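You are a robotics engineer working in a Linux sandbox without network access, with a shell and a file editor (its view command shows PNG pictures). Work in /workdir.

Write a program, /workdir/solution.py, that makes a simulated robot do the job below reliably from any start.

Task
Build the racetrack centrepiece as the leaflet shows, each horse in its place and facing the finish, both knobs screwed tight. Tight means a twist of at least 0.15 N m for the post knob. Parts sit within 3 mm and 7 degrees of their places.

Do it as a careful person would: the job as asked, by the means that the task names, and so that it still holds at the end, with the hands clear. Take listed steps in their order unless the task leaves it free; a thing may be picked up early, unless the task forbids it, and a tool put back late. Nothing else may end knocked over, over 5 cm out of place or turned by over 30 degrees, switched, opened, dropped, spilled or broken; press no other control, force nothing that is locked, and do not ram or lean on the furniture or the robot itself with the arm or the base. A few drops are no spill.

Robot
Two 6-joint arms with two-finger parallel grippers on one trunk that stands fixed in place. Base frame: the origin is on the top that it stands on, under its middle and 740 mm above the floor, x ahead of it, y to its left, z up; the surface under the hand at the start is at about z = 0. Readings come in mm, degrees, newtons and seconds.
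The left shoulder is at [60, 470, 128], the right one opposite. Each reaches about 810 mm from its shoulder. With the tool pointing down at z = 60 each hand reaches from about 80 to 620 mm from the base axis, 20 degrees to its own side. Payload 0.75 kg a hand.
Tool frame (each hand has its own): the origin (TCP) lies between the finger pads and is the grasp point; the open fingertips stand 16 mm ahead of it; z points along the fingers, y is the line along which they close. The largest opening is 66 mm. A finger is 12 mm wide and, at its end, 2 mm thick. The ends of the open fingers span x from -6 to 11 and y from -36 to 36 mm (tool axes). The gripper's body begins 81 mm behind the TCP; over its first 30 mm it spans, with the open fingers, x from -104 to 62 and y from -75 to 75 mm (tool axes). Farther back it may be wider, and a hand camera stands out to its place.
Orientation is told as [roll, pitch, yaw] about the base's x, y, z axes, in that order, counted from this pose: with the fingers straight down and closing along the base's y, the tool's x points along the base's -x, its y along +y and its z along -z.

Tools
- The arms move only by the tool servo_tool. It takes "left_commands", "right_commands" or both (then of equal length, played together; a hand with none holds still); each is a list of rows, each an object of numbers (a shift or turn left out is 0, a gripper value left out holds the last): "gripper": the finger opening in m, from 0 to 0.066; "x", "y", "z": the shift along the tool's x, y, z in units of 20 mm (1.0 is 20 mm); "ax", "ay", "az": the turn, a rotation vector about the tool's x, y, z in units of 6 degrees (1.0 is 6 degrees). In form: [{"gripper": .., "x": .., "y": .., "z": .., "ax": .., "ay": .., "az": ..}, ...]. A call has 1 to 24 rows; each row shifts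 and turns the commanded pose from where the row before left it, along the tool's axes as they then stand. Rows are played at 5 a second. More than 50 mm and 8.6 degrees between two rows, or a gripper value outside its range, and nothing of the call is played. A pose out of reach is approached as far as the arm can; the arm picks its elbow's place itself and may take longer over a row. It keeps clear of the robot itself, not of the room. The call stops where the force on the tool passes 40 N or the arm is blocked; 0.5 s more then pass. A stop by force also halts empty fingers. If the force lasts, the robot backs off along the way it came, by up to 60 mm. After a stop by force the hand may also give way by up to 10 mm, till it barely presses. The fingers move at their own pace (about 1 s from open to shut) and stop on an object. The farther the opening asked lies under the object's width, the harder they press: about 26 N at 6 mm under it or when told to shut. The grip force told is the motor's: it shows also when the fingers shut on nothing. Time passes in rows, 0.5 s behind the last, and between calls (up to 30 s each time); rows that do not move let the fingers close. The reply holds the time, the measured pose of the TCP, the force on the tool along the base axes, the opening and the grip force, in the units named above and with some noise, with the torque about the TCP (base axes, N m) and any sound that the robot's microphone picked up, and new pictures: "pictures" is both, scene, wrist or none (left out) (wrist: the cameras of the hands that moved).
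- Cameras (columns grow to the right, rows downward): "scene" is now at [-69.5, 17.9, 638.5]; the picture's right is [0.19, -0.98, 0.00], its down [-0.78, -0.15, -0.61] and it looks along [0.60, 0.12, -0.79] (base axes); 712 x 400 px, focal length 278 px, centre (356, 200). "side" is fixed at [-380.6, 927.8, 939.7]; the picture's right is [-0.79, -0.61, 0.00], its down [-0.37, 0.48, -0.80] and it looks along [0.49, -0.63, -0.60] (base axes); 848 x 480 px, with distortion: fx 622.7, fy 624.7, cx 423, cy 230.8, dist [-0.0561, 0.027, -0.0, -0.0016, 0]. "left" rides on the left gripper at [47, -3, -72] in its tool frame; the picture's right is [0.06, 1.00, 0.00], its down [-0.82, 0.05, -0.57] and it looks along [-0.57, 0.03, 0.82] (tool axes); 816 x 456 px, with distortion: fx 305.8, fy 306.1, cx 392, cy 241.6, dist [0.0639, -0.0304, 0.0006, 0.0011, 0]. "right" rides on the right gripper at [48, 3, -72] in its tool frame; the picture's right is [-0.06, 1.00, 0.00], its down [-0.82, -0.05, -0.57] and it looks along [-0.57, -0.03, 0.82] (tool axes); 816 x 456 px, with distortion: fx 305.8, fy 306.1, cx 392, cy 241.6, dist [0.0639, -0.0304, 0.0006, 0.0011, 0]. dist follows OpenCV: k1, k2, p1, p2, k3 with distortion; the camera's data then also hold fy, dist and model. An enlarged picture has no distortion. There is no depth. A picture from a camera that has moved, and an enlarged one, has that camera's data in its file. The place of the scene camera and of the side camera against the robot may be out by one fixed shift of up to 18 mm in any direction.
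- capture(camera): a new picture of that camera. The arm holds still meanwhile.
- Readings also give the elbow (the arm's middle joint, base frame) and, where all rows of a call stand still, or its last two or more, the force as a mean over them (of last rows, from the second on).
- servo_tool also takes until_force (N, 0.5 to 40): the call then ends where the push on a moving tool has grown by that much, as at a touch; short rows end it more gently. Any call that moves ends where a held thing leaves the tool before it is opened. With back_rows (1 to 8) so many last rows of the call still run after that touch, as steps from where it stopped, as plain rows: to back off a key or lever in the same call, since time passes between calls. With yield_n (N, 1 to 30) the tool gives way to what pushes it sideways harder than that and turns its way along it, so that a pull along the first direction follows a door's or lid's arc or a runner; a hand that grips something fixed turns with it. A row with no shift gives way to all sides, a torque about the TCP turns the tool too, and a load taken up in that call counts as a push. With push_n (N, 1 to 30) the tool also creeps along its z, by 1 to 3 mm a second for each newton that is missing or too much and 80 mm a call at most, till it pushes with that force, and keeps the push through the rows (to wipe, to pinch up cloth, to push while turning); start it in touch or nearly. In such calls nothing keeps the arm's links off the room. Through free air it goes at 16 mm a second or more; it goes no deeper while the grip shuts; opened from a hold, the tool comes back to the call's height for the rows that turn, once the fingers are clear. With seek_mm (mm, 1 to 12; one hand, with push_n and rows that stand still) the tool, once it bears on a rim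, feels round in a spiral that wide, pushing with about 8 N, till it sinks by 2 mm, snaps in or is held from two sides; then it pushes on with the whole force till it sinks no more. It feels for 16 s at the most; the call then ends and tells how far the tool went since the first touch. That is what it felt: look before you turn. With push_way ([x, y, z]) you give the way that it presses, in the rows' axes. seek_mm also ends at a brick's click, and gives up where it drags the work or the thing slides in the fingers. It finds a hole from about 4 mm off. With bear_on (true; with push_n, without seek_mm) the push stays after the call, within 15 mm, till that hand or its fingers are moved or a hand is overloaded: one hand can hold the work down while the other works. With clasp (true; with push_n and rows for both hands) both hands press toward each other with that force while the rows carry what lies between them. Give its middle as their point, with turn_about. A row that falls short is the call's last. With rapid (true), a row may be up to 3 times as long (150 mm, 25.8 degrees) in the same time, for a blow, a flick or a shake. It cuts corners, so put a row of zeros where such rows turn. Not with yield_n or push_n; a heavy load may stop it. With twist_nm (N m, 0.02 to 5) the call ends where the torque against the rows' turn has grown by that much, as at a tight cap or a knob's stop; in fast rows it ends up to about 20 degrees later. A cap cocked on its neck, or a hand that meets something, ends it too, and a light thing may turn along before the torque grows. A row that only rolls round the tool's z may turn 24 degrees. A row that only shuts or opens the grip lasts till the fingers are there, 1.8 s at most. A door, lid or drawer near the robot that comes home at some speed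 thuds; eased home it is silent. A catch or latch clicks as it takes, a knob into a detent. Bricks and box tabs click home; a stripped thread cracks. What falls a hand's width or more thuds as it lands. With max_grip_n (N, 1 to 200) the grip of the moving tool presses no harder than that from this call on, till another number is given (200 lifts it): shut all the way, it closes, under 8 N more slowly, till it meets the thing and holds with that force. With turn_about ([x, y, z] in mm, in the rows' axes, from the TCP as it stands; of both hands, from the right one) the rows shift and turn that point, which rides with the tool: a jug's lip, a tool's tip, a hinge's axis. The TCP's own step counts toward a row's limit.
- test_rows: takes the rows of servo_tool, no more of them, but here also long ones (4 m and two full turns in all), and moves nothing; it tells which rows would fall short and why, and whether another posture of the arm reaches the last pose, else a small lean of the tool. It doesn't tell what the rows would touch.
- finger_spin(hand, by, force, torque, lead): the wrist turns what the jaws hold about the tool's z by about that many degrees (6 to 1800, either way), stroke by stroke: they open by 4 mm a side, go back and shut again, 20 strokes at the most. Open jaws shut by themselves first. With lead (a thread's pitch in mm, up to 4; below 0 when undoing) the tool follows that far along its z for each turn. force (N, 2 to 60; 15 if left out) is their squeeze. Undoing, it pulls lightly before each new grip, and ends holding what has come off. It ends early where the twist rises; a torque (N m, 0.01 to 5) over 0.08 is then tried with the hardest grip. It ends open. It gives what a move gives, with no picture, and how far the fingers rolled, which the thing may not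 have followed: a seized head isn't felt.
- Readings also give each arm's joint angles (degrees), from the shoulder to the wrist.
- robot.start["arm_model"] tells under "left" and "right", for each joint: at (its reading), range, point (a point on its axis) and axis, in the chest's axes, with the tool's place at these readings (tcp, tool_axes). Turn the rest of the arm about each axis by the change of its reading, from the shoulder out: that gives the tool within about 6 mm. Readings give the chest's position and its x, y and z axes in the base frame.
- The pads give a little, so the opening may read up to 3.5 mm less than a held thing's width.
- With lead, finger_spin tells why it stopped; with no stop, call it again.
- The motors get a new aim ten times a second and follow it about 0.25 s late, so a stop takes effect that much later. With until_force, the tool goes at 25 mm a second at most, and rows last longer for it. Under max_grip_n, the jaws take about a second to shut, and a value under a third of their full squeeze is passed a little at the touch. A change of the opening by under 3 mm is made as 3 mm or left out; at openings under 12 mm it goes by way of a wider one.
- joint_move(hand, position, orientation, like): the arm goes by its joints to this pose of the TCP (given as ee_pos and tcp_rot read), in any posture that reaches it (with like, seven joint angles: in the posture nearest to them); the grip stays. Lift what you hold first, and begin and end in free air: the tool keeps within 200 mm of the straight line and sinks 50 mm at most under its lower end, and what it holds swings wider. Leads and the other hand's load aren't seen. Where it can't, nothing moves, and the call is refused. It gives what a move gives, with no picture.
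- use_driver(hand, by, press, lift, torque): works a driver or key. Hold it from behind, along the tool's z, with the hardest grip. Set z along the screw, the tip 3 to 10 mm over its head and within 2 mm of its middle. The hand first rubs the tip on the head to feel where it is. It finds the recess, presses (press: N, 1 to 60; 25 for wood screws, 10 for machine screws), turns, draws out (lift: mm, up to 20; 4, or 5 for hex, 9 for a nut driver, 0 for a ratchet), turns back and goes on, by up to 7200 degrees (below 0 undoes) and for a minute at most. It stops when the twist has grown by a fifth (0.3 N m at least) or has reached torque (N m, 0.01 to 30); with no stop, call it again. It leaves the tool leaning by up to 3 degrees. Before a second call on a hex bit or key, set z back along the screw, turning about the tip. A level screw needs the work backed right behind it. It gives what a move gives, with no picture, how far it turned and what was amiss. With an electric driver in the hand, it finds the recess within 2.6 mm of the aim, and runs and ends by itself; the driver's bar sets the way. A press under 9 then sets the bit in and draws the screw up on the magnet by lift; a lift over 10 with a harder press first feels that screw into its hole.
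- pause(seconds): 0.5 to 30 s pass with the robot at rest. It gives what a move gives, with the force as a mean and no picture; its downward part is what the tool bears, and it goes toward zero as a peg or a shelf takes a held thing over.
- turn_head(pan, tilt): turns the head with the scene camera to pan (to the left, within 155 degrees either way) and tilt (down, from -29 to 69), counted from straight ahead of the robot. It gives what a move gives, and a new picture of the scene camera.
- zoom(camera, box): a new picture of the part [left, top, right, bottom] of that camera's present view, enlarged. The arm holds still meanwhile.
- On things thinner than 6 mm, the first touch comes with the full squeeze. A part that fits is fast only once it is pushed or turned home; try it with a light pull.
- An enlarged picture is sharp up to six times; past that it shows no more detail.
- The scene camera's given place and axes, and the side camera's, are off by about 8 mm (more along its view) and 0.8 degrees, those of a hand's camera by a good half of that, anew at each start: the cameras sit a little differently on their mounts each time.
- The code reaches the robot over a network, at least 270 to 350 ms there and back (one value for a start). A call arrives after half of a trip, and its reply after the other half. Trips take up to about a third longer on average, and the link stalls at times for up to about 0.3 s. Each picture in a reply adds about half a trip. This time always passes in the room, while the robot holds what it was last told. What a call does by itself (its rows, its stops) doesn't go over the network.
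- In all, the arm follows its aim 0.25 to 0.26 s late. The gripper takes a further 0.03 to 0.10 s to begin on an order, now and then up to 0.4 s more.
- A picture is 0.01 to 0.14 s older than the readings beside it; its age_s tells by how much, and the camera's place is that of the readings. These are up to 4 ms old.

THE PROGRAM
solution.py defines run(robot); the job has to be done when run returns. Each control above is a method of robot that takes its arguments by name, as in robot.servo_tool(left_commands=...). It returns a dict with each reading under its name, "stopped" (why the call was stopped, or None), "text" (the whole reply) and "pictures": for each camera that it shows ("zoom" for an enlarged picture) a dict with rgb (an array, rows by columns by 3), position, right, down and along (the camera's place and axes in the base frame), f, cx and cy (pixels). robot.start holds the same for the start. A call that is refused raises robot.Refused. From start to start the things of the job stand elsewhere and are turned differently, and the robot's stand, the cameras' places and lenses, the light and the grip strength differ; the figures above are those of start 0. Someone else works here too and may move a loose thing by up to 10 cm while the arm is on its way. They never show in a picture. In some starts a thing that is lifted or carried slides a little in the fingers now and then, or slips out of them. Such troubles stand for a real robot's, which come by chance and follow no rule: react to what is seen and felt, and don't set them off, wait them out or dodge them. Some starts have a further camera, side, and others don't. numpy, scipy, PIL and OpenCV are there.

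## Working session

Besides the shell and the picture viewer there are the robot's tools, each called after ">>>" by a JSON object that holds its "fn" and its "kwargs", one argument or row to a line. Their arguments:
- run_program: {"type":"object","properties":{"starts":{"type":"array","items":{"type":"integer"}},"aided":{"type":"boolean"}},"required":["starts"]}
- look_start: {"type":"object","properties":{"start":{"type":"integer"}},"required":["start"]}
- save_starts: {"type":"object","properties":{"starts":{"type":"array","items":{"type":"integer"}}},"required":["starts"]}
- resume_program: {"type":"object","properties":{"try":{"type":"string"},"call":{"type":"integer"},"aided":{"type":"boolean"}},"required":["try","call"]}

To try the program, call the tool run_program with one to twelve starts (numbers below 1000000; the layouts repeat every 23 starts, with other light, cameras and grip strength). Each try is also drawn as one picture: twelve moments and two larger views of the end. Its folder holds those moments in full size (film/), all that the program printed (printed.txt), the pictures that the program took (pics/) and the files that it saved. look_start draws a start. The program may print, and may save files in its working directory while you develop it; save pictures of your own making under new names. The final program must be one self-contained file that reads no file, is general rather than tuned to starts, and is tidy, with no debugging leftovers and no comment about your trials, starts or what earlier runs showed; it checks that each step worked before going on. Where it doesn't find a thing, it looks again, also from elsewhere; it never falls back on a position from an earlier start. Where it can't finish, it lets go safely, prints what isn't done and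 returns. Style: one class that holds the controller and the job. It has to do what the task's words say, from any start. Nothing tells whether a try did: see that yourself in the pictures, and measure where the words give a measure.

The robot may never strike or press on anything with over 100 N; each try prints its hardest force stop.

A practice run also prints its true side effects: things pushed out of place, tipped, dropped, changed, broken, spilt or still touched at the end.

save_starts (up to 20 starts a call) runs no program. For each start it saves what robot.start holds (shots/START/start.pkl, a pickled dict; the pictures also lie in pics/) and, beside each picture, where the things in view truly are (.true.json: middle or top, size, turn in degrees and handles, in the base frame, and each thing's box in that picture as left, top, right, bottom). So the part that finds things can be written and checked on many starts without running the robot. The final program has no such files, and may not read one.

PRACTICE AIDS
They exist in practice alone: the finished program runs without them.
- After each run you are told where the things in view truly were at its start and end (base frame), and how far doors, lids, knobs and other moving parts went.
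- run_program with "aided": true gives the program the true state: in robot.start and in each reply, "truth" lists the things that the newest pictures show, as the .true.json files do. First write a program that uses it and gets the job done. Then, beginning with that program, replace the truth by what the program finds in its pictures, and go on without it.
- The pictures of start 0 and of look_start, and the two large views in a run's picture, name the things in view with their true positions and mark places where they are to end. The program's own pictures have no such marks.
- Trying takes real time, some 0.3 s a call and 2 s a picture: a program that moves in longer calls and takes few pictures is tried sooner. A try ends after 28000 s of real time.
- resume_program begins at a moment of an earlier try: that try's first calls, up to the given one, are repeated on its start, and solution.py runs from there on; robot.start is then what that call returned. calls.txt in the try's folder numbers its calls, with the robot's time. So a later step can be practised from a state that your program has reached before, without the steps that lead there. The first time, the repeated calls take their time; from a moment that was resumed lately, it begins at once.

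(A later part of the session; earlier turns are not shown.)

```bash
cd /workdir && cat src/50_hold.py src/65_screw.py src/70_job.py; cat exp/common.py exp/e9.py dev.py
```

```text
    # ------------------------------------------------------------ choosing grasps and stations

    def hold_costs(self, hand, world, tools, widths, lift, leeway=0.0):
        """How awkward it is to come to each of these tool frames, to stand there and to rise from it."""
        slant = angle_between(tools[:, :3, 2], (0, 0, -1))
        stages = [self.inverse(hand, poses) for poses in (tools, tools @ shift(z=-APPROACH), shift(z=lift + HOVER) @ tools)]
        cost = np.max([self.strain(hand, joints) for joints in stages], 0) + (slant / 40) ** 2
        cost += np.degrees(np.arcsin(np.abs(tools[:, 2, 1]).clip(0, 1))) / 20
        with np.errstate(invalid="ignore"):
            cost[(slant > 65) | (np.ptp(stages, axis=0).max(1) > 60)] = np.inf
        for width in np.unique(widths):
            rooms = []
            for joints in stages:
                live = np.flatnonzero(np.isfinite(cost) & (widths == width))
                if len(live):
                    room = np.full((len(cost), 5), np.inf)
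                    room[live] = self.clearances(hand, world, joints[live], width + 12)
                    cost[np.any(room < LEAST_ROOM * (1 - leeway) - leeway, 1)] = np.inf
                    rooms.append(room)
            if rooms:
                lack = np.maximum(GOOD_ROOM - np.min(rooms, 0), 0) / (GOOD_ROOM - LEAST_ROOM)
                cost += 2 * np.sum(lack ** 2, 1)
        refused = [tool for who, tool in self.refused if who == hand]
        for tool in refused:
            near = (norm(tools[:, :3, 3] - tool[:3, 3], axis=1) < 20) & (np.einsum("nij,ij->n", tools[:, :3, :3], tool[:3, :3]) > 2.8)
            cost[near] += 6
        return cost

    def grasp_costs(self, hand, part, place, grasps, widths, leeway=0.0):
        """For each twist of a part at a place and each of these grasps: how awkward it is for a hand."""
        tools = (self.pose_of(place) @ part.kind.symmetry)[:, None] @ grasps
        slant = angle_between(grasps[:, :3, 2], (0, 0, -1))
        cost = np.tile(np.where(slant < 16 + 5 * leeway, slant / 2, np.inf) if place.screwed else 0 * slant, (len(tools), 1))
        cost += np.abs(carry(grasps, [(0, 0, 10)])[:, 0, 0]) / 60
        live = np.isfinite(cost)
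        cost[live] += self.hold_costs(hand, self.world(hand, [part], other_parked=True), tools[live],
                                      np.broadcast_to(widths, cost.shape)[live], place.lift, leeway)
        if place.screwed:
            blocked = np.maximum.accumulate([np.roll(np.isinf(cost), ahead, 0) for ahead in range(1, 15)])
            cost += 2 * blocked.mean(0)
        return cost

    def grasp_table(self, part, place):
        """The costs of all of a part's grasps at a place, by hand, twist and grasp."""
        return np.array([self.grasp_costs(hand, part, place, part.kind.grasps, part.kind.widths) for hand in HANDS])

    def room_for(self, part, poses, floors=()):
        """How far a part in each of these poses would be from everything else."""
        shapes = self.lying_about([part]) + self.fixtures() + [(SURROUNDINGS, self.bench), *floors]
        solids = np.concatenate([shape.bulk @ inv(pose) for shape, pose in shapes])
        return gaps(solids, poses, [skin(block(*zip(part.kind.shape.corners.min(0), part.kind.shape.corners.max(0))))])

    def table_spots(self, part, rest, yaws):
        """Free places on the table that are handy for both arms, or for one."""
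        spots = np.stack(np.meshgrid(np.arange(90, 560, 30), np.arange(-450, 451, 30), 0), -1).reshape(-1, 3)
        spots = spots[carry(inv(self.bench), spots)[:, 1] > WORK_Y[0] + 90]
        spans = np.array([norm(spots[:, :2] - self.arm[hand].shoulder[:2], axis=1) for hand in HANDS])
        places = []
        for yaw in yaws:
            poses = frame(turn(2, yaw), spots) @ resting(part.kind, rest, (0, 0), 0)
            room = self.room_for(part, poses, self.floors()[1:])
            for awkward in (spans.max(0), *np.abs(spans - 420)):
                places.append(poses[np.argmin(awkward + 6 * (60 - room) + 1000 * (room < 22))])
        return [Record(pose=pose, lift=0.0, plugged=False, screwed=False) for pose in places]

    def stations(self, part):
        """Where a part can be stood up to be taken again."""
        kind = part.kind
        if kind.foot == 0:
            return self.table_spots(part, np.eye(3), [0] if kind.round else range(0, 180, 30))
        fitting = [self.place_of(step) for step in STEPS if KINDS[step[0]].foot == PEG and (
            KINDS[step[0]].shape.radius == kind.shape.radius or kind.round and len(KINDS[step[0]].symmetry) > 2)]
        return [place for place in fitting if self.room_for(part, self.pose_of(place)[None])[0] > 4]

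    def place_of(self, step):
        name, point, yaw = step
        return Record(pose=frame(turn(2, yaw), point), lift=KINDS[name].sink, plugged=True, screwed=name == "knob")

    def pose_of(self, place):
        """A place in the base frame; those on the board go with it."""
        return self.board @ place.pose if place.plugged else place.pose

    def prospects(self, part, goal, thorough):
        """What it costs to get a part to its goal: from each place on the way, and from each hand and grasp."""
        places = [goal] + (self.stations(part) if thorough else [])
        tables = np.array([self.grasp_table(part, place).min(1) for place in places])
        onward, held = np.zeros(len(places)), tables[0]
        for _ in range(4 * thorough):
            onward[1:] = (tables[1:] + held).min((1, 2)) + STATION_COST
            held = np.minimum((tables + onward[:, None, None]).min(0),
                              (swap_table(part.name) + held[::-1, None]).min(2) + HANDOVER_COST)
        return Record(places=places, onward=onward, held=held)

    def plan_pick(self, part, goal):
        """The hand and its tool frame on a part that begin the handiest way to a goal, or None."""
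        sunk = self.floor_at(part.pose[:3, 3]) - carry(part.pose, part.kind.shape.corners)[:, 2].min()
        lift = part.kind.sink if part.plugged else max(float(sunk), 0)
        here = self.grasp_table(part, Record(pose=part.pose, lift=lift, plugged=False, screwed=False))
        for thorough in (False, True):
            totals = here + self.prospects(part, goal, thorough).held[:, None]
            if totals.min() < 1.5 * STATION_COST:
                break
        if np.isinf(totals.min()):
            return None
        hand, twist, grasp = np.unravel_index(totals.argmin(), totals.shape)
        return Record(part=part, hand=HANDS[hand], tool=part.pose @ part.kind.symmetry[twist] @ part.kind.grasps[grasp],
                      width=part.kind.widths[grasp], lift=lift, cost=totals.min())

    def plan_carry(self, hand, goal):
        """What a hand had best do with what it holds: set it at a place, or meet the other hand; None if neither."""
        held = self.arm[hand].held
        part, grasp = held.part, inv(held.in_hand)
        options = []
        for thorough in (False, True):
            prospects = self.prospects(part, goal, thorough)
            for place, onward in zip(prospects.places, prospects.onward):
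                costs = self.grasp_costs(hand, part, place, grasp[None], held.width, 0.7)[:, 0]
                options.append(Record(cost=costs.min() + onward, place=place, twist=part.kind.symmetry[costs.argmin()]))
            if options[0].cost < 1.5 * STATION_COST:
                return options[0]
        costs = swap_costs(part.kind, grasp, held.width) + prospects.held[HANDS.index(OTHER[hand])] + HANDOVER_COST
        for twist, choice in zip(*np.unravel_index(np.argsort(costs, None)[:12], costs.shape)):
            taker = part.kind.symmetry[twist] @ part.kind.grasps[choice]
            if costs[twist, choice] < min(option.cost for option in options):
                cost, posture = self.meeting(hand, held.in_hand @ taker)
                options.append(Record(cost=costs[twist, choice] + cost / 3, place=None, posture=posture, taker=taker,
                                      width=part.kind.widths[choice]))
        best = min(options, key=lambda option: option.cost)
        return best if np.isfinite(best.cost) else None

    def meeting(self, hand, taker):
        """The cost and the giving arm's posture for a handover in which the other tool stands at this frame of its own."""
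        held, other = self.arm[hand].held, OTHER[hand]
        across, up = unit((0, 0, 1) - taker[:3, 2]) * np.sign(self.arm[other].shoulder[1]), -unit((0, 0, 1) + taker[:3, 2])
        pitch, roll, yaw, *point = np.random.default_rng(0).uniform((-45, -35, -55, 170, -180, 110), (45, 35, 55, 430, 180, 340), (5000, 6)).T
        givers = frame(turn(2, yaw) @ turn(0, roll) @ turn(1, pitch) @ np.array([np.cross(across, up), across, up]), np.transpose(point))
        stages = [(who, self.inverse(who, tools @ shift(z=-back)))
                  for who, tools in ((hand, givers), (other, givers @ taker)) for back in (0, APPROACH)]
        cost = sum(self.strain(who, joints) for who, joints in stages) / 2 + point[2] / 150
        order = np.argsort(cost)[:min(np.isfinite(cost).sum(), 150)]
        for who, joints in stages:
            if len(order):
                load = carry(held.in_hand, held.part.kind.shape.corners) if who == hand else None
                room = self.clearances(who, self.world(who, other_parked=True), joints[order], 50, load)
                order = order[np.all(room > (35, 25, 30, 25, 10), 1)]
        return (cost[order[0]], stages[0][1][order[0]]) if len(order) else (np.inf, None)

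    # ------------------------------------------------------------ screwing a knob down

    def free_angles(self, hand, part, knob, grasp, angles):
        """At which angles, counted clockwise round a knob's axis, a hand can stand in a grasp."""
        joints = self.inverse(hand, knob @ frame(turn(2, -angles)) @ grasp)
        free = np.isfinite(self.strain(hand, joints))
        if free.any():
            world = self.world(hand, [part], other_parked=True)
            free[free] = np.all(self.clearances(hand, world, joints[free], KNOB_OPENING) > LEAST_ROOM, 1)
        return free

    def plan_stroke(self, part, knob):
        """The hand, grasp and angles that give a knob a long turn with little lean, or None."""
        angles, strokes = np.arange(0, 720, 6.0), []
        for hand, lean in product(HANDS, (0, 5, -5, 10, -10, 16, -16, 23, -23)):
            grasp = frame(turn(1, lean) @ TOOL_DOWN, (0, 0, 16)) @ shift(z=4 - FINGERTIPS)
            free = np.all([self.free_angles(hand, part, shift(z=rise) @ knob, grasp @ shift(z=-back), angles)
                           for rise, back in ((-THREAD, 0), (2, 0), (0, 28))], 0)
            for first, after in np.flatnonzero(np.diff(np.r_[False, free, False])).reshape(-1, 2):
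                start, end = angles[first], angles[after - 1]
                strokes.append(Record(hand=hand, grasp=grasp, start=start, end=end, worth=end - start - 4 * abs(lean)))
        return max((stroke for stroke in strokes if stroke.end > stroke.start + 20), key=lambda s: s.worth, default=None)

    def orbit(self, hand, knob, grasp, start, end):
        """Carries the tool round a knob's axis from one angle to another."""
        if not grasp[:2, 2:].any():
            return self.roll(hand, end - start)
        angles = np.linspace(start, end, int(abs(end - start) / 8) + 2)[1:]
        return self.follow(hand, self.inverse(hand, knob @ frame(turn(2, -angles)) @ grasp), rest=1)

    def catch_thread(self, hand):
        """Gives a knob that has been set on its stud a first turn under a light push."""
        held = self.arm[hand].held
        knob = shift(*(self.tool(hand) @ held.in_hand)[:3, 3])
        grasp, angles = inv(knob) @ self.tool(hand), np.arange(6, 250, 6.0)
        free = np.minimum.accumulate(self.free_angles(hand, held.part, knob, grasp @ shift(z=-28), angles))
        if free.any():
            self.orbit(hand, shift(z=-1.2) @ knob, grasp, 0, angles[free][-1])
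        print("  catch", 6 * free.sum(), (inv(knob) @ self.tool(hand) @ held.in_hand)[:3, 3], self.reading[hand + "_force"])  #D

    def wind(self, stroke, knob, twists):
        """Turns a gripped knob until it is tight or the stroke ends, and notes the twists felt; gives the last angle."""
        hand, angle = stroke.hand, stroke.start
        while angle < stroke.end and not self.is_tight(twists):
            step = min(20 if twists[-1] < SEATING else 3, stroke.end - angle)
            self.orbit(hand, knob, stroke.grasp, angle, angle + step)
            twists.append(-self.tool(hand)[:3, 2] @ self.reading[hand + "_torque"])
            angle += step
        print("  wind %.0f" % (angle - stroke.start), np.array(twists[-8:]), (inv(knob) @ self.tool(hand))[:3, 3], self.opening(hand))  #D
        return angle

    @staticmethod
    def is_tight(twists):
        return min(twists[-2:]) > WELL_TIGHT or min(twists[-5:]) > TIGHT

    def tighten(self, part, place):
        """Screws a knob down its stud, stroke by stroke, until the wrist feels it tight."""
        seat = self.pose_of(place)[2, 3]
        stroke = self.plan_stroke(part, shift(*part.pose[:3, 3]))
        if stroke is None:
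            raise Trouble("no hand can turn the knob")
        hand, grasp = stroke.hand, frame(turn(2, -stroke.start)) @ stroke.grasp
        print(f"[{self.ncall}] TIGHTEN", hand, angle_between(grasp[:3, 2], (0, 0, -1)).round(), stroke.start, stroke.end, "t", self.reading["t"])  #D
        self.park(OTHER[hand])
        self.travel(hand, self.inverse(hand, shift(*part.pose[:3, 3]) @ grasp @ shift(z=-28)), KNOB_OPENING)
        twists, seen, turned = [0.0], [], 0
        while turned < 1.5 * 360 * THREAD / PITCH and not part.tight:
            view = self.wrist_view(hand)
            fit = fit_shape(part.kind.shape, part.pose, [(view, self.screens(view, [part]))], (2.5, 2.5, 0.4, 0, 0, 0), passes=4)
            print("  knob %.2f" % fit.score, (fit.pose - part.pose)[:3, 3])  #D
            if fit.score < 0.4:
                self.back_off(hand, 28)
                raise Trouble("the knob is not on its stud", lost=part)
            seen.append(fit.pose[:2, 3])
            knob = shift(*(seen[0] + seen[-1]) / 2, part.pose[2, 3])
            if not turned:
                self.glide(hand, knob @ grasp, speed=8)
            self.nudge(hand, knob @ grasp)
            self.settle_on(hand, knob @ grasp, [(0, 0, 12)], 0.9, 2)
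            self.grip(hand, 0)
            angle = self.wind(stroke, knob, twists)
            self.grip(hand, KNOB_OPENING)
            turned += angle - stroke.start
            part.pose[2, 3] = max(part.pose[2, 3] - (angle - stroke.start) / 360 * PITCH, seat)
            part.tight = self.is_tight(twists)
            if not part.tight:
                self.orbit(hand, knob, stroke.grasp, angle, stroke.start)
        print("  turned", turned, part.tight)  #D
        self.back_off(hand, 28, rest=1)
        self.check_seat(hand, part, place, self.pose_of(place), 1.5)

    # ------------------------------------------------------------ the job

    def holder(self):
        return next((hand for hand in HANDS if self.arm[hand].held), None)

    def part_at(self, step):
        return next((part for part in self.parts if part.step == step), None)

    def fetch(self, name, goal):
        """Takes up the handiest loose part of a kind."""
        loose = [part for part in self.parts if part.name == name and part.step is None]
        if any(part.pose is None for part in loose):
            for hand in HANDS:
                self.park(hand)
            self.note_parts(self.panorama())
        plans = [self.plan_pick(part, goal) for part in loose if part.pose is not None]
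        if not any(plans):
            raise Trouble(f"no {name} was found within reach")
        plan = min(filter(None, plans), key=lambda plan: plan.cost)
        print(f"[{self.ncall}] PICK {name} {plan.hand} slant {angle_between(plan.tool[:3, 2], (0, 0, -1)):.0f} cost {plan.cost:.1f} at", plan.part.pose[:3, 3], "t", self.reading["t"])  #D
        self.park(OTHER[plan.hand])
        self.pick(plan)

    def advance(self, step):
        """Makes the next move towards a step."""
        goal, hand = self.place_of(step), self.holder()
        if self.part_at(step):
            self.tighten(self.part_at(step), goal)
            return
        if hand is None:
            self.fetch(step[0], goal)
            return
        part = self.arm[hand].held.part
        self.park(OTHER[hand])
        move = self.plan_carry(hand, goal)
        if move is None:
            raise Trouble(f"the {part.name} is held awkwardly")
        print(f"[{self.ncall}] MOVE {hand} cost {move.cost:.1f}", "handover" if move.place is None else "goal" if move.place is goal else move.place.pose[:3, 3], "t", self.reading["t"])  #D
        if move.place is None:
            self.hand_over(hand, move)
        else:
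            self.put(hand, move.place, move.twist)
            part.step = step if move.place is goal else None

    def do_step(self, step):
        for _ in range(16):
            part = self.part_at(step)
            if part and (part.tight or part.name != "knob"):
                return
            try:
                self.advance(step)
            except Trouble as trouble:
                print("TROUBLE", trouble)  #D
                if trouble.lost:
                    vars(trouble.lost).update(pose=None, plugged=False, step=None, tight=False)
        raise Trouble(f"the {step[0]} is not in its place")
NAMES={'track fence':'fence','finish post':'post','finish banner':'banner','rose bush':'bush','podium':'podium','gold trophy':'trophy','post knob':'knob'}
def kname(t): return NAMES.get(t['name'],t['name'].replace('race',''))
def tpose(t):
    k=KINDS[kname(t)]
    return frame(turn(2,t['yaw'])@turn(1,t['tilt']),t['centre'])@shift(*-k.shape.middle)
def setup(b):
    for h in HANDS: b.wake(h)
    b.find_board()
    for h in HANDS: b.calibrate(h)
    r=b.solve_calibration(); print(len(b.sightings), 'board',amount(b.board)); print(r.x[4:].reshape(2,-1)); print('rms',np.std(r.fun[len(r.x):]))
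    b.bench=b.board.copy(); b.leaflet=b.board@shift(-160,175,-18)
    b.checkpoint('cal')
def dump(b,name,view,**kw):
    pickle.dump(dict(view=view,**kw),open(f'v_{name}.pkl','wb'))
def wzoom(b,h,v,pts):
    px=project(v,pts); size=np.array(v.rgb.shape[1::-1]); half=np.clip((np.ptp(px,axis=0)/size).max(),1/6,1)*size/2
    mid=np.clip((px.min(0)+px.max(0))/2,half,size-half)
    r=b.call('zoom',camera=h,box=[int(e) for e in np.r_[mid-half,mid+half]]); p=r['pictures']['zoom']
    return make_view(p,v.pose)
def truth(b,name,near=None):
    L=[t for t in b.reading['truth'] if name in t['name']]
    return None if not L else L[0] if near is None else min(L,key=lambda t:norm(np.array(t['centre'][:2])-near[:2]))
def tstr(t): return None if t is None else (t['centre'],t['yaw'],t['tilt'])
START=int(os.getcwd().split('start')[-1])
def main(b):
    for h in HANDS: b.wake(h)
    b.find_board()
    for h in HANDS: b.calibrate(h)
    print('board',amount(b.board),len(b.sightings))
    b.survey(); b.checkpoint('survey'); print([p.name for p in b.parts if p.pose is None])
    n=0
    try:
        for step in (STEPS[12:] if START>=23 else STEPS):
            b.do_step(step); n+=1; b.checkpoint(f's{n}')
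    except Trouble as e: print('FAIL',e); print('FAIL',e,file=OUT)
    print('steps',n,'t',b.reading['t'],file=OUT)

import pickle, time, os, sys, traceback
np.set_printoptions(precision=2, suppress=True, linewidth=200)
class Dev(Builder):
    def __init__(self, robot):
        self.log = []; self.t0 = time.time(); self.ncall = 0
        super().__init__(robot)
    def call(self, control, **kw):
        t = time.time()
        self.ncall += 1
        r = super().call(control, **kw)
        d = {k: v for k, v in r.items() if k != 'pictures'}
        d['pictures'] = {k: {a: b for a, b in v.items() if a != 'rgb'} for k, v in r.get('pictures', {}).items()}
        d['real'] = time.time() - t
        self.log.append((control, kw, d))
        for l in r['text'].split('\n'):
            if 'out of reach' in l or 'leant' in l or 'sound' in l.lower(): print('NOTE', self.ncall, l[:200])
        if r.get('stopped'): print('STOP', self.ncall, control, r['stopped'])
        return r
    def wrist_view(self, hand, reply=None):
        v = super().wrist_view(hand, reply); self.keep(hand, v); return v
    def zoom(self, cam, *a, **k):
        v = super().zoom(cam, *a, **k); self.keep('z' + cam, v); return v
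    def keep(self, name, v):
        if self.bench is None: return
        os.makedirs('v', exist_ok=True)
        st = {k: x for k, x in self.state().items() if k not in ('overview', 'sightings')}
        st['reading'] = {k: x for k, x in self.reading.items() if k != 'pictures'}
        st['parts'] = [Record(**{**vars(p), 'kind': None}) for p in self.parts]
        st['arm'] = {h: Record(**{**vars(a), 'picture': None, 'held': a.held and Record(**{**vars(a.held), 'part': [p is a.held.part for p in self.parts].index(True)})}) for h, a in self.arm.items()}
        pickle.dump((Record(**{**vars(v), 'rgb': cv2.imencode('.jpg', v.rgb[:, :, ::-1], [1, 97])[1]}), st), open(f'v/{self.ncall:04d}_{name}.pkl', 'wb'))
    def put(self, hand, place, twist):
        part = self.arm[hand].held.part
        try: return super().put(hand, place, twist)
        finally:
            T = [t for t in self.reading.get('truth') or [] if kname(t) == part.name]
            if T:
                t = min(T, key=lambda t: norm(np.array(t['centre']) - self.pose_of(place)[:3, 3]))
                print('  truth', t['centre'], t['yaw'], t['tilt'], 'want', carry(self.pose_of(place), part.kind.shape.middle).round(1))
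    def state(self):
        return {k: v for k, v in self.__dict__.items() if k not in ('robot', 'log', 'reading', 't0')}
    def checkpoint(self, name):
        pickle.dump({**self.state(), 'reading': {k: x for k, x in self.reading.items() if k != 'pictures'}}, open(f'state_{name}.pkl', 'wb')); print('CHECKPOINT', name, 'call', self.ncall, 't', self.reading['t'])
    def restore(self, path):
        self.__dict__.update(pickle.load(open(path, 'rb')))
        for p in self.parts: p.kind = KINDS[p.name]
    def save(self):
        pickle.dump(self.log, open('log.pkl', 'wb')); print('real %.0f' % (time.time() - self.t0), 'cpu %.0f' % time.process_time())
def run(robot):
    global OUT
    OUT = sys.stdout; sys.stdout = open('log.txt', 'w', buffering=1)
    if 'RESUME' in globals():
        b = Dev.__new__(Dev); b.robot = robot; b.log = []; b.t0 = time.time(); b.restore(RESUME); b.reading.update(robot.start)
    else: b = Dev(robot)
    try: main(b)
    except Exception: traceback.print_exc(file=sys.stdout); print('CRASH', traceback.format_exc()[-300:], file=OUT)
    b.save(); sys.stdout = OUT
```

```bash
cd /workdir && cat src/60_move.py
```

```text
    # ------------------------------------------------------------ taking a part

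    def opening_for(self, hand, part, tool, width):
        """As wide an opening round a part as the things next to it allow."""
        world = self.world(hand, [part], other_parked=True)
        joints = self.inverse(hand, np.array([tool, tool @ shift(z=-15)]))
        rooms = [self.clearances(hand, world, joints, width + extra)[:, 1].min() for extra in (24, 20, 16, 12)]
        return min(width + 24 - 4 * int(np.argmax(np.minimum(rooms, 5) - 0.1 * np.arange(4))), WIDEST)

    def look_at(self, part, views):
        """Brings a resting part's pose up to date from fresh views; tells whether it is still there."""
        looks = [(view, self.screens(view, [part])) for view in views]
        lying = abs(part.pose[2, 2]) < 0.99
        fit = self.fit_resting(part.kind, part.pose, looks, 3.5, passes=4)
        print(f"  look {part.name} {fit.score:.2f} {fit.share:.2f}", amount(inv(part.pose) @ fit.pose))  #D
        if fit.score < 0.55 or lying:
            fits = self.search(part.kind, views, part.pose[:3, 3], 45, [part], [fit.pose])
            print("  search", *['%.2f %s' % (f.worth, amount(inv(part.pose) @ f.pose).round()) for f in fits[:2]])  #D
            if fits[0].worth < 0.5:
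                return False
            fit = fits[0]
        part.pose = fit.pose
        return True

    def settle_on(self, hand, tool, spots, tolerance, tries):
        """Nudges the hand until spots in its frame stand, seen from above, where a tool frame has them."""
        for attempt in range(tries + 1):
            gap = carry(self.tool(hand), spots) - carry(tool, spots)
            miss, height = norm(gap[:, :2], axis=1).max(), gap[:, 2].mean()
            print("  settle", gap.mean(0), "%.2f" % miss)  #D
            if attempt == tries or (miss < tolerance and abs(height) < 2.5):
                return
            self.nudge(hand, tool)

    def close_on(self, hand, part, tool, width):
        """Runs the open fingers in to a tool frame on a part and shuts them."""
        opening = self.opening(hand)
        above = tool @ shift(z=-0.55 * APPROACH)
        path = np.r_[self.line(hand, self.tool(hand), above), self.line(hand, above, tool)]
        self.swing(hand, *path, speed=14, spin=4, rest=1)
        if (inv(tool) @ self.tool(hand))[2, 3] < -5:
            self.back_off(hand)
            raise Trouble(f"the fingers landed on the {part.name}", lost=part)
        self.settle_on(hand, tool, [(0, 0, 12)], 1.6, 2)
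        slack = amount(inv(self.tool(hand)) @ tool) * (1, 0, 1, 0, 1, 0)
        self.grip(hand, 0)
        print("  grip %.1f of %.0f" % (self.opening(hand), width))  #D
        if not width - 6.5 < self.opening(hand) < width + 3:
            self.grip(hand, opening)
            self.back_off(hand)
            raise Trouble(f"the {part.name} was missed", lost=part)
        self.arm[hand].held = Record(part=part, in_hand=motion(slack) @ inv(tool) @ part.pose, width=width)
        part.pose, part.plugged = None, False

    def pick(self, plan):
        """Takes a part as planned, unless a look at it shows that the plan no longer fits."""
        hand, part = plan.hand, plan.part
        grasp = inv(part.pose) @ plan.tool
        opening = self.opening_for(hand, part, plan.tool, plan.width)
        self.travel(hand, self.inverse(hand, plan.tool @ shift(z=-APPROACH)), opening)
        if not self.look_at(part, [self.wrist_view(hand)]):
            raise Trouble(f"the {part.name} is not where it was", lost=part)
        variants = part.pose @ part.kind.symmetry @ grasp
        changes = norm(amount(inv(plan.tool) @ variants), axis=1)
        tool = variants[changes.argmin()]
        cost = self.hold_costs(hand, self.world(hand, [part]), tool[None], np.array([plan.width]), plan.lift, 0.7)
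        if changes.min() < 18 and np.isfinite(cost[0]):
            self.close_on(hand, part, tool, plan.width)
            self.glide(hand, shift(z=plan.lift + HOVER) @ tool)
            self.fit_held(hand, [self.wrist_view(hand)])

    def hand_over(self, hand, move):
        """Passes the held part to the other hand."""
        held, other = self.arm[hand].held, OTHER[hand]
        part = held.part
        self.travel(hand, move.posture)
        self.fit_held(hand, [self.wrist_view(hand)])
        part.pose = self.tool(hand) @ held.in_hand
        try:
            self.travel(other, self.inverse(other, part.pose @ move.taker @ shift(z=-APPROACH)), move.width + HANDOVER_SLACK)
            view = self.wrist_view(other)
            self.check_hold(hand)
            looks = [(view, self.screens(view, [part]))]
            fit = max((fit_shape(part.kind.shape, part.pose @ shift(*aside), looks, (3, 3, 3, 1.5, 1.5, 1.5), passes=4)
                       for aside in np.r_[np.zeros((1, 3)), 6 * np.eye(3), -6 * np.eye(3)]), key=lambda fit: fit.score)
            print("  taker %.2f" % fit.score, fit.scores, amount(inv(part.pose @ move.taker) @ fit.pose @ move.taker), fit.spread)  #D
            part.pose = fit.pose
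            self.close_on(other, part, part.pose @ move.taker, move.width)
        finally:
            part.pose = None
        self.release(hand, held.width + HANDOVER_SLACK)
        self.check_hold(other)
        self.park(hand)
        self.fit_held(other, [self.wrist_view(other)])

    def back_off(self, hand, distance=APPROACH, **options):
        return self.glide(hand, self.tool(hand) @ shift(z=-distance), speed=18, **options)

    # ------------------------------------------------------------ setting a part down

    def follow_board(self):
        """Keeps up with the board, should it have been moved."""
        def fit_board(view, pose):
            fit = fit_together([(GRASS, pose), (MOUTHS, pose)], [(view, self.screens(view))], (4, 4, 0, 0, 0, 1),
                               shift(*carry(pose, BOARD.middle)), 4, 500)
            return fit.score, fit.move @ pose

        score, board = fit_board(self.zoom("scene", carry(self.board, BOARD.corners)), self.board)
        print("  board %.2f" % score, amount(inv(self.board) @ board))  #D
        if score < 0.45:
            guess = self.rough_board(self.scene_view(self.call("capture", camera="scene"), "scene"))
            if guess is not None:
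                guess[2, 3] = self.board[2, 3]
                score, board = fit_board(self.zoom("scene", carry(guess, BOARD.corners)), guess)
        if score > 0.45:
            for part in self.parts:
                if part.plugged:
                    part.pose = board @ inv(self.board) @ part.pose
            self.board = board

    def view_error(self, view, place, far):
        """The motion that takes a place to where a view finds it, by the things round it; None if it does not."""
        near = self.pose_of(place)[:3, 3]
        built = [part for part in self.parts if part.plugged and norm((part.pose[:3, 3] - near)[:2]) < 110]
        if place.screwed:
            marks, sway = [(part.kind.shape, part.pose) for part in built if part.name == "banner"], (2.5, 2.5, 1, 0.7, 0.7, 0.8)
        else:
            marks, sway = [(GRASS, self.board), (MOUTHS, self.board)], (1.5, 1.5, 1, 0.2, 0.2, 0.3)
            marks += [(part.kind.shape, part.pose) for part in built if part.name != "banner"]
        pivot = frame(view.pose[:3, :3] if far else np.eye(3), near)
        looks = [(view, self.screens(view))]
        fit = max((fit_together(marks, looks, np.r_[(slack, slack, 1), sway[3:]] if far else sway, pivot, 4, 500)
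                   for slack in ((1.5, 4) if far else (0,))), key=lambda fit: fit.score)
        print("  error %.2f" % fit.score, fit.scores, amount(inv(pivot) @ fit.move @ pivot), fit.spread[:3])  #D
        return fit.move if fit.score > 0.3 else None

    def views_round(self, hand, points, place):
        """Views of some points from this hand, the head and the other hand, all tied to where this hand finds a place."""
        views, error = [self.wrist_view(hand)], np.eye(4)
        if place.plugged:
            far = [self.zoom(camera, points) for camera in ("scene", OTHER[hand])]
            found = self.view_error(views[0], place, False)
            error = error if found is None else found
            for view in far:
                found = self.view_error(view, place, True)
                if found is not None:
                    view.pose = error @ inv(found) @ view.pose
                    views.append(view)
        return views, error

    def fit_held(self, hand, views):
        """Measures how the part sits in the fingers, between which it may have slid or swung."""
        held, tool = self.arm[hand].held, self.tool(hand)
        looks = [(view, self.screens(view, [held.part])) for view in views]
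        shape, pivot = held.part.kind.shape, tool @ shift(z=10)
        fits = [fit_shape(shape, pivot @ motion(slip) @ shift(z=-10) @ held.in_hand, looks, (3, 1, 3, 2, 4, 1), pivot, passes=4)
                for slip in SLIPS]
        fit = max(fits, key=lambda fit: fit.score - 0.01 * (fit is not fits[0]))
        print("  held %.2f" % fit.score, fit.scores, amount(inv(pivot) @ fit.pose @ inv(tool @ held.in_hand) @ pivot), fit.spread)  #D
        far = fit_shape(shape, fit.pose, looks[1:], (0.8, 0.8, 0.5, 0, 0, 0), passes=2)  #D
        print("    far", far.scores, (far.pose - fit.pose)[:3, 3], far.spread[:3])  #D
        held.in_hand = inv(tool) @ fit.pose

    def sight(self, hand, place, twist):
        """Measures the held part afresh; gives the pose that it has to reach, as this hand finds it."""
        held = self.arm[hand].held
        part = held.part
        part.pose = self.tool(hand) @ held.in_hand
        points = np.concatenate([carry(pose, part.kind.shape.corners) for pose in (part.pose, self.pose_of(place))])
        views, error = self.views_round(hand, points, place)
        part.pose = None
        self.check_hold(hand)
        self.fit_held(hand, views)
        seat = error @ self.pose_of(place)
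        if place.screwed:
            screen = [(part.kind.shape, self.tool(hand) @ held.in_hand, 1.0)]
            looks = [(view, self.screens(view, self.parts) + screen) for view in views]
            stud = fit_shape(STUD, seat, looks, (0.7, 0.7, 0, 0, 0, 0), count=60)
            print("  stud %.2f" % stud.score, stud.scores, (stud.pose - seat)[:3, 3], stud.spread[:2])  #D
            seat = stud.pose
        return seat @ twist

    def feet_off(self, hand, target):
        """How far the held part's feet are from a pose: the worst miss sideways, the least and the greatest height."""
        held = self.arm[hand].held
        gap = carry(self.tool(hand) @ held.in_hand, held.part.kind.feet) - carry(target, held.part.kind.feet)
        return norm(gap[:, :2], axis=1).max(), gap[:, 2].min(), gap[:, 2].max()

    def dip(self, hand, place, target, attempt):
        """Lines the held part up just over its seat and lowers it a little way in; later attempts aim round about."""
        held = self.arm[hand].held
        lowest = self.feet_off(hand, target)[1]
        if lowest < place.lift + 2:
            self.glide(hand, shift(z=place.lift + 4 - lowest) @ self.tool(hand), speed=6)
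        aside = turn(2, 137.5 * attempt) @ (0.3 * np.sqrt(max(attempt - 1, 0)), 0, 0)
        above = shift(*aside[:2], place.lift + 2.5) @ target @ inv(held.in_hand)
        if norm(amount(inv(self.tool(hand)) @ above)) > 16:
            self.glide(hand, shift(z=5) @ above, speed=8)
        self.nudge(hand, above)
        self.settle_on(hand, above, carry(held.in_hand, held.part.kind.feet), 0.5 if held.part.name in ("post", "knob") else 0.9, 3)
        self.glide(hand, shift(z=-7) @ above, speed=3.5, rest=1)
        print("  dip", (self.tool(hand) @ held.in_hand - target)[:3, 3], self.reading[hand + "_force"])  #D

    def insert(self, hand, place, twist):
        """Brings the held part home into its seat, looking after each move at how it stands."""
        held = self.arm[hand].held
        home = 1.2 + THREAD * place.screwed
        dips = pushes = 0
        while dips < 10:
            target = self.sight(hand, place, twist)
            miss, _, height = self.feet_off(hand, target)
            print("  [%d] OFF miss %.2f height %.2f" % (self.ncall, miss, height), amount(inv(target) @ self.tool(hand) @ held.in_hand))  #D
            if height > max(place.lift - 2, home) or miss > 3:
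                self.dip(hand, place, target, dips)
                dips, pushes = dips + 1, 0
            elif height < home or pushes == 2:
                return
            else:
                pushes += 1
                self.glide(hand, shift(z=-2.5 * pushes) @ target @ inv(held.in_hand), speed=5, rest=1)
                print("  push", (self.tool(hand) @ held.in_hand - target)[:3, 3], self.reading[hand + "_force"])  #D
        raise Trouble(f"the {held.part.name} does not go in")

    def release(self, hand, opening, distance=APPROACH):
        self.arm[hand].held = None
        self.grip(hand, opening)
        self.back_off(hand, distance, rest=1)

    def check_seat(self, hand, part, place, pose, tolerance):
        """Looks whether a part that a hand has just left stands in a pose."""
        part.pose = pose
        views, error = self.views_round(hand, carry(pose, part.kind.shape.corners), place)
        looks = [(view, self.screens(view, [part])) for view in views]
        fit = fit_shape(part.kind.shape, error @ pose, looks, (1.5, 1.5, 2, 2, 2, 1.5), passes=4)
        off = amount(inv(error @ pose) @ fit.pose)
        print("  put %.2f" % fit.score, fit.scores, off)  #D
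        if fit.score < 0.4 or (place.plugged and (norm(off[:2]) > 4 or abs(off[2]) > tolerance or norm(off[3:5]) > 6)):
            raise Trouble(f"the {part.name} does not sit", lost=part)
        part.plugged = place.plugged
        if part.name == "banner" and place.plugged:
            part.pose = inv(error) @ fit.pose

    def put(self, hand, place, twist):
        """Sets the held part at a place and checks that it sits there."""
        held = self.arm[hand].held
        part = held.part
        self.follow_board()
        self.travel(hand, self.inverse(hand, shift(z=place.lift + HOVER) @ self.pose_of(place) @ twist @ inv(held.in_hand)))
        if place.plugged:
            self.insert(hand, place, twist)
        else:
            self.glide(hand, shift(z=-2) @ self.sight(hand, place, twist) @ inv(held.in_hand), speed=5, rest=1)
        if place.screwed:
            self.catch_thread(hand)
        opening = self.opening_for(hand, part, self.tool(hand), held.width) - 4
        self.release(hand, opening, 28 if place.screwed else APPROACH)
        self.check_seat(hand, part, place, shift(z=(THREAD - 0.5) * place.screwed) @ self.pose_of(place) @ twist, 3)
```

```bash
cd /workdir && cat tmp/lg.sh tmp/t15.py tmp/ov.py tmp/r7.sh tmp/r12.sh; ls runs/020_start24/v | tr '\n' ' '
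```

```text
#!/bin/bash
# brief log view
grep -v "^  board \|^  error\|^    far\|CHECKPOINT\|^  settle\|^  held\|\] pick\|\] put" $1/log.txt | cut -c1-${2:-150} | uniq
import sys,glob; sys.path.insert(0,'tmp')
from ov import *
ims=[]
for a in sys.argv[1:]:
    run,n=a.split(':'); f=glob.glob(f'runs/{run}/v/{int(n):04d}_*.pkl')[0]
    b,v=loadv(f); H,W=v.rgb.shape[:2]
    it=[(MOUTHS,b.board)]+[(a.held.part.kind.shape,b.tool(h)@a.held.in_hand,(0,255,255),1) for h,a in b.arm.items() if a.held]
    it+=[(p.kind.shape,p.pose,(255,0,255),1) for p in b.parts if p.pose is not None and not any(a.held and a.held.part is p for a in b.arm.values()) and carry(inv(v.pose),p.pose[:3,3])[2]>30]
    ims.append(draw(v,it,b.screens(v),box=np.array([0,0,W,H]),size=(660,370),count=200))
mont(ims,'tmp/a.png',min(3,len(ims)))
import sys; sys.path.insert(0,'tmp'); sys.path.insert(0,'.')
from sv import *
def draw(view,items,screens=(),box=None,scale=1,gain=1,pad=14,count=320,size=None):
    """items: (shape,pose[,colour]); crop round the first item unless box given"""
    if box is None:
        px=project(view,carry(items[0][1],items[0][0].corners)); lo=px.min(0)-pad; hi=px.max(0)+pad
        H,W=view.rgb.shape[:2]; box=np.r_[np.clip(lo,0,(W-8,H-8)),np.clip(hi,8,(W,H))].astype(int)
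    if size: scale=min(size[0]/(box[2]-box[0]),size[1]/(box[3]-box[1]))
    im=view.rgb[box[1]:box[3],box[0]:box[2],::-1]
    if gain!=1: im=(255*np.clip(im/255*gain,0,1)**0.8).astype(np.uint8)
    im=cv2.resize(im,None,fx=scale,fy=scale,interpolation=cv2.INTER_CUBIC)
    for it in items:
        o=outline(it[0],it[1],view,screens if len(it)<4 else (),count)
        for p in (project(view,o.points)-box[:2]+.5)*scale-.5: cv2.circle(im,(int(round(p[0])),int(round(p[1]))),0 if scale<2.5 else 1,it[2] if len(it)>2 else (255,255,0),-1)
    return im
NAMES={'track fence':'fence','finish post':'post','finish banner':'banner','rose bush':'bush','podium':'podium','gold trophy':'trophy','post knob':'knob'}
def kname(t): return NAMES.get(t['name'],t['name'].replace('race',''))
def tpose(t):
    k=KINDS[kname(t)]
    return frame(turn(2,t['yaw'])@turn(1,t['tilt']),t['centre'])@shift(*-k.shape.middle)
class FakeRobot:
    def __init__(s,n): s.start=pickle.load(open(f'shots/{n}/start.pkl','rb'))
def offline(s):
    b=Builder(FakeRobot(s%23)); st=pickle.load(open(f'runs/007_start{s}/state_cal.pkl','rb')); b.__dict__.update(st)
    log=pickle.load(open(f'runs/007_start{s}/log.pkl','rb'))
    for c,kw,r in log: b.reading.update(r)
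    b.parts=[]; b.trays=[]; b.bench=b.board.copy(); b.leaflet=b.board@shift(-160,175,-18)
    d=pickle.load(open(f'runs/007_start{s}/v_survey.pkl','rb')); over=d['view']
    H,W=over.rgb.shape[:2]; xs=np.round(np.linspace(0,W,4)).astype(int); ys=np.round(np.linspace(0,H,4)).astype(int)
    for k,t in enumerate(d['tiles']):
        j,i=divmod(k,3); g=over.rgb[ys[j]:ys[j+1],xs[i]:xs[i+1]].mean((0,1))/t.rgb.mean((0,1)); t.rgb=(t.rgb*g).clip(0,255).astype(np.uint8)
    return b,stitch(over,d['tiles'])
def loadv(f,s=0):
    v,st=pickle.load(open(f,'rb')); v.rgb=np.ascontiguousarray(cv2.imdecode(v.rgb,1)[:,:,::-1])
    b=Builder(FakeRobot(0)); b.__dict__.update(st)
    for p in b.parts: p.kind=KINDS[p.name]
    for a in b.arm.values():
        if a.held: a.held.part=b.parts[a.held.part]
    return b,v
def moves(run):
    """(call no, hand, control, kw, aim, motors, reading) for each move"""
    b=Builder(FakeRobot(0)); out=[]
    for n,(c,kw,r) in enumerate(pickle.load(open(f'{run}/log.pkl','rb')),1):
        b.reading.update(r)
        for h in HANDS:
            if c in('servo_tool','joint_move') and (h+'_commands' in kw or kw.get('hand')==h): out.append((n,h,c,kw,r['aim'][h],b.read_joints(h),r))
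    return out
export OMP_NUM_THREADS=1 OPENBLAS_NUM_THREADS=1
(python3 tmp/t7.py 23 24 25 26 27 28 > tmp/o1.txt 2>&1 &  python3 tmp/t7.py 29 30 31 32 33 > tmp/o2.txt 2>&1; wait); cat tmp/o1.txt tmp/o2.txt | sed 's/:0\./:/g'
export OMP_NUM_THREADS=1 OPENBLAS_NUM_THREADS=1
(python3 tmp/t12.py 23 24 25 26 27 28 > tmp/o1.txt 2>&1 &  python3 tmp/t12.py 29 30 31 32 33 > tmp/o2.txt 2>&1; wait); cat tmp/o1.txt tmp/o2.txt
0040_left.pkl 0044_left.pkl 0045_zscene.pkl 0048_left.pkl 0049_zscene.pkl 0050_zright.pkl 0053_left.pkl 0054_zscene.pkl 0055_zright.pkl 0057_left.pkl 0058_zscene.pkl 0059_zright.pkl 0062_left.pkl 0063_zscene.pkl 0064_zright.pkl 0067_left.pkl 0071_left.pkl 0072_zscene.pkl 0075_left.pkl 0076_zscene.pkl 0077_zright.pkl 0080_left.pkl 0081_zscene.pkl 0082_zright.pkl 0084_left.pkl 0085_zscene.pkl 0086_zright.pkl 0089_left.pkl 0090_zscene.pkl 0091_zright.pkl 0096_right.pkl 0101_right.pkl 0102_zscene.pkl 0105_right.pkl 0106_zscene.pkl 0107_zleft.pkl 0110_right.pkl 0111_zscene.pkl 0112_zleft.pkl 0114_right.pkl 0115_zscene.pkl 0116_zleft.pkl 0119_right.pkl 0120_zscene.pkl 0121_zleft.pkl 0126_left.pkl 0141_left.pkl 0156_left.pkl 0161_left.pkl 0164_left.pkl 0167_right.pkl 0176_right.pkl 0177_zscene.pkl 0180_right.pkl 0184_right.pkl 0199_left.pkl 0203_left.pkl 
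```

```bash
cd /workdir && python3 tmp/t15.py 020_start24:126 020_start24:141 020_start24:156 020_start24:161 020_start24:167 020_start24:176 020_start24:180 020_start24:184 020_start24:199; tmp/lg.sh runs/020_start24 | sed -n '/PICK knob/,$p'
```

```text
[121] PICK knob left slant 27 cost 16.0 at [640.43 455.36  12.98] t 225.1
  look knob 0.03 1.00 [ 0.11  2.24 -0.29  3.66 -0.    0.19]
  search 0.13 [ 0.  2. -0.  4.  0.  0.]
TROUBLE the knob is not where it was
[138] PICK knob left slant 12 cost 17.2 at [593.46 425.47  13.6 ] t 244.2
  look knob 0.33 1.00 [-0.5   0.16  5.57 -2.24  0.   -0.12]
  search 0.47 [  -2.  -18.   21. -107.   -0.   -6.] 0.43 [-0.  0.  6. -1.  0. -0.]
TROUBLE the knob is not where it was
[153] PICK knob left slant 12 cost 17.2 at [593.47 425.48  13.61] t 262.2
  look knob 0.45 1.00 [ 0.53  3.77 -3.49 10.23  0.    0.54]
  search 0.55 [ 0.  4. -4. 11.  0.  1.] 0.45 [ 1.  4. -3. 11. -0.  1.]
  grip 23.9 of 25
[161] MOVE left cost 16.3 handover t 282.4
  taker 0.64 [(59, 0.65)] [ 0.11  3.28  5.14  0.09 -0.05  0.07] [0.54 1.21 1.25 1.49 1.48 1.48]
  REFUSED it found no way there; nothing moved
  grip 23.9 of 25
[176] MOVE right cost 11.7 [150. -60.   0.] t 309.9
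  put 0.34 [(99, 0.34)] [ 3.21 -2.21 -1.94  0.56  0.83 -0.08]
  truth [333.0, 552.0, 12.0] 21.0 87 want [150.  -60.   15.5]
TROUBLE the knob does not sit
[196] PICK knob left slant 12 cost 16.8 at [157.78 -61.34  13.04] t 331.0
  look knob 0.76 1.00 [ 0.79  1.52 -0.74 -0.11  0.   -0.01]
  search 0.86 [ 1.  2. -0. -0.  0. -0.] 0.76 [ 1.  2. -1. -0.  0. -0.]
  grip 22.6 of 25
TROUBLE the knob is held awkwardly
FAIL the knob is not in its place
real 474 cpu 60
```

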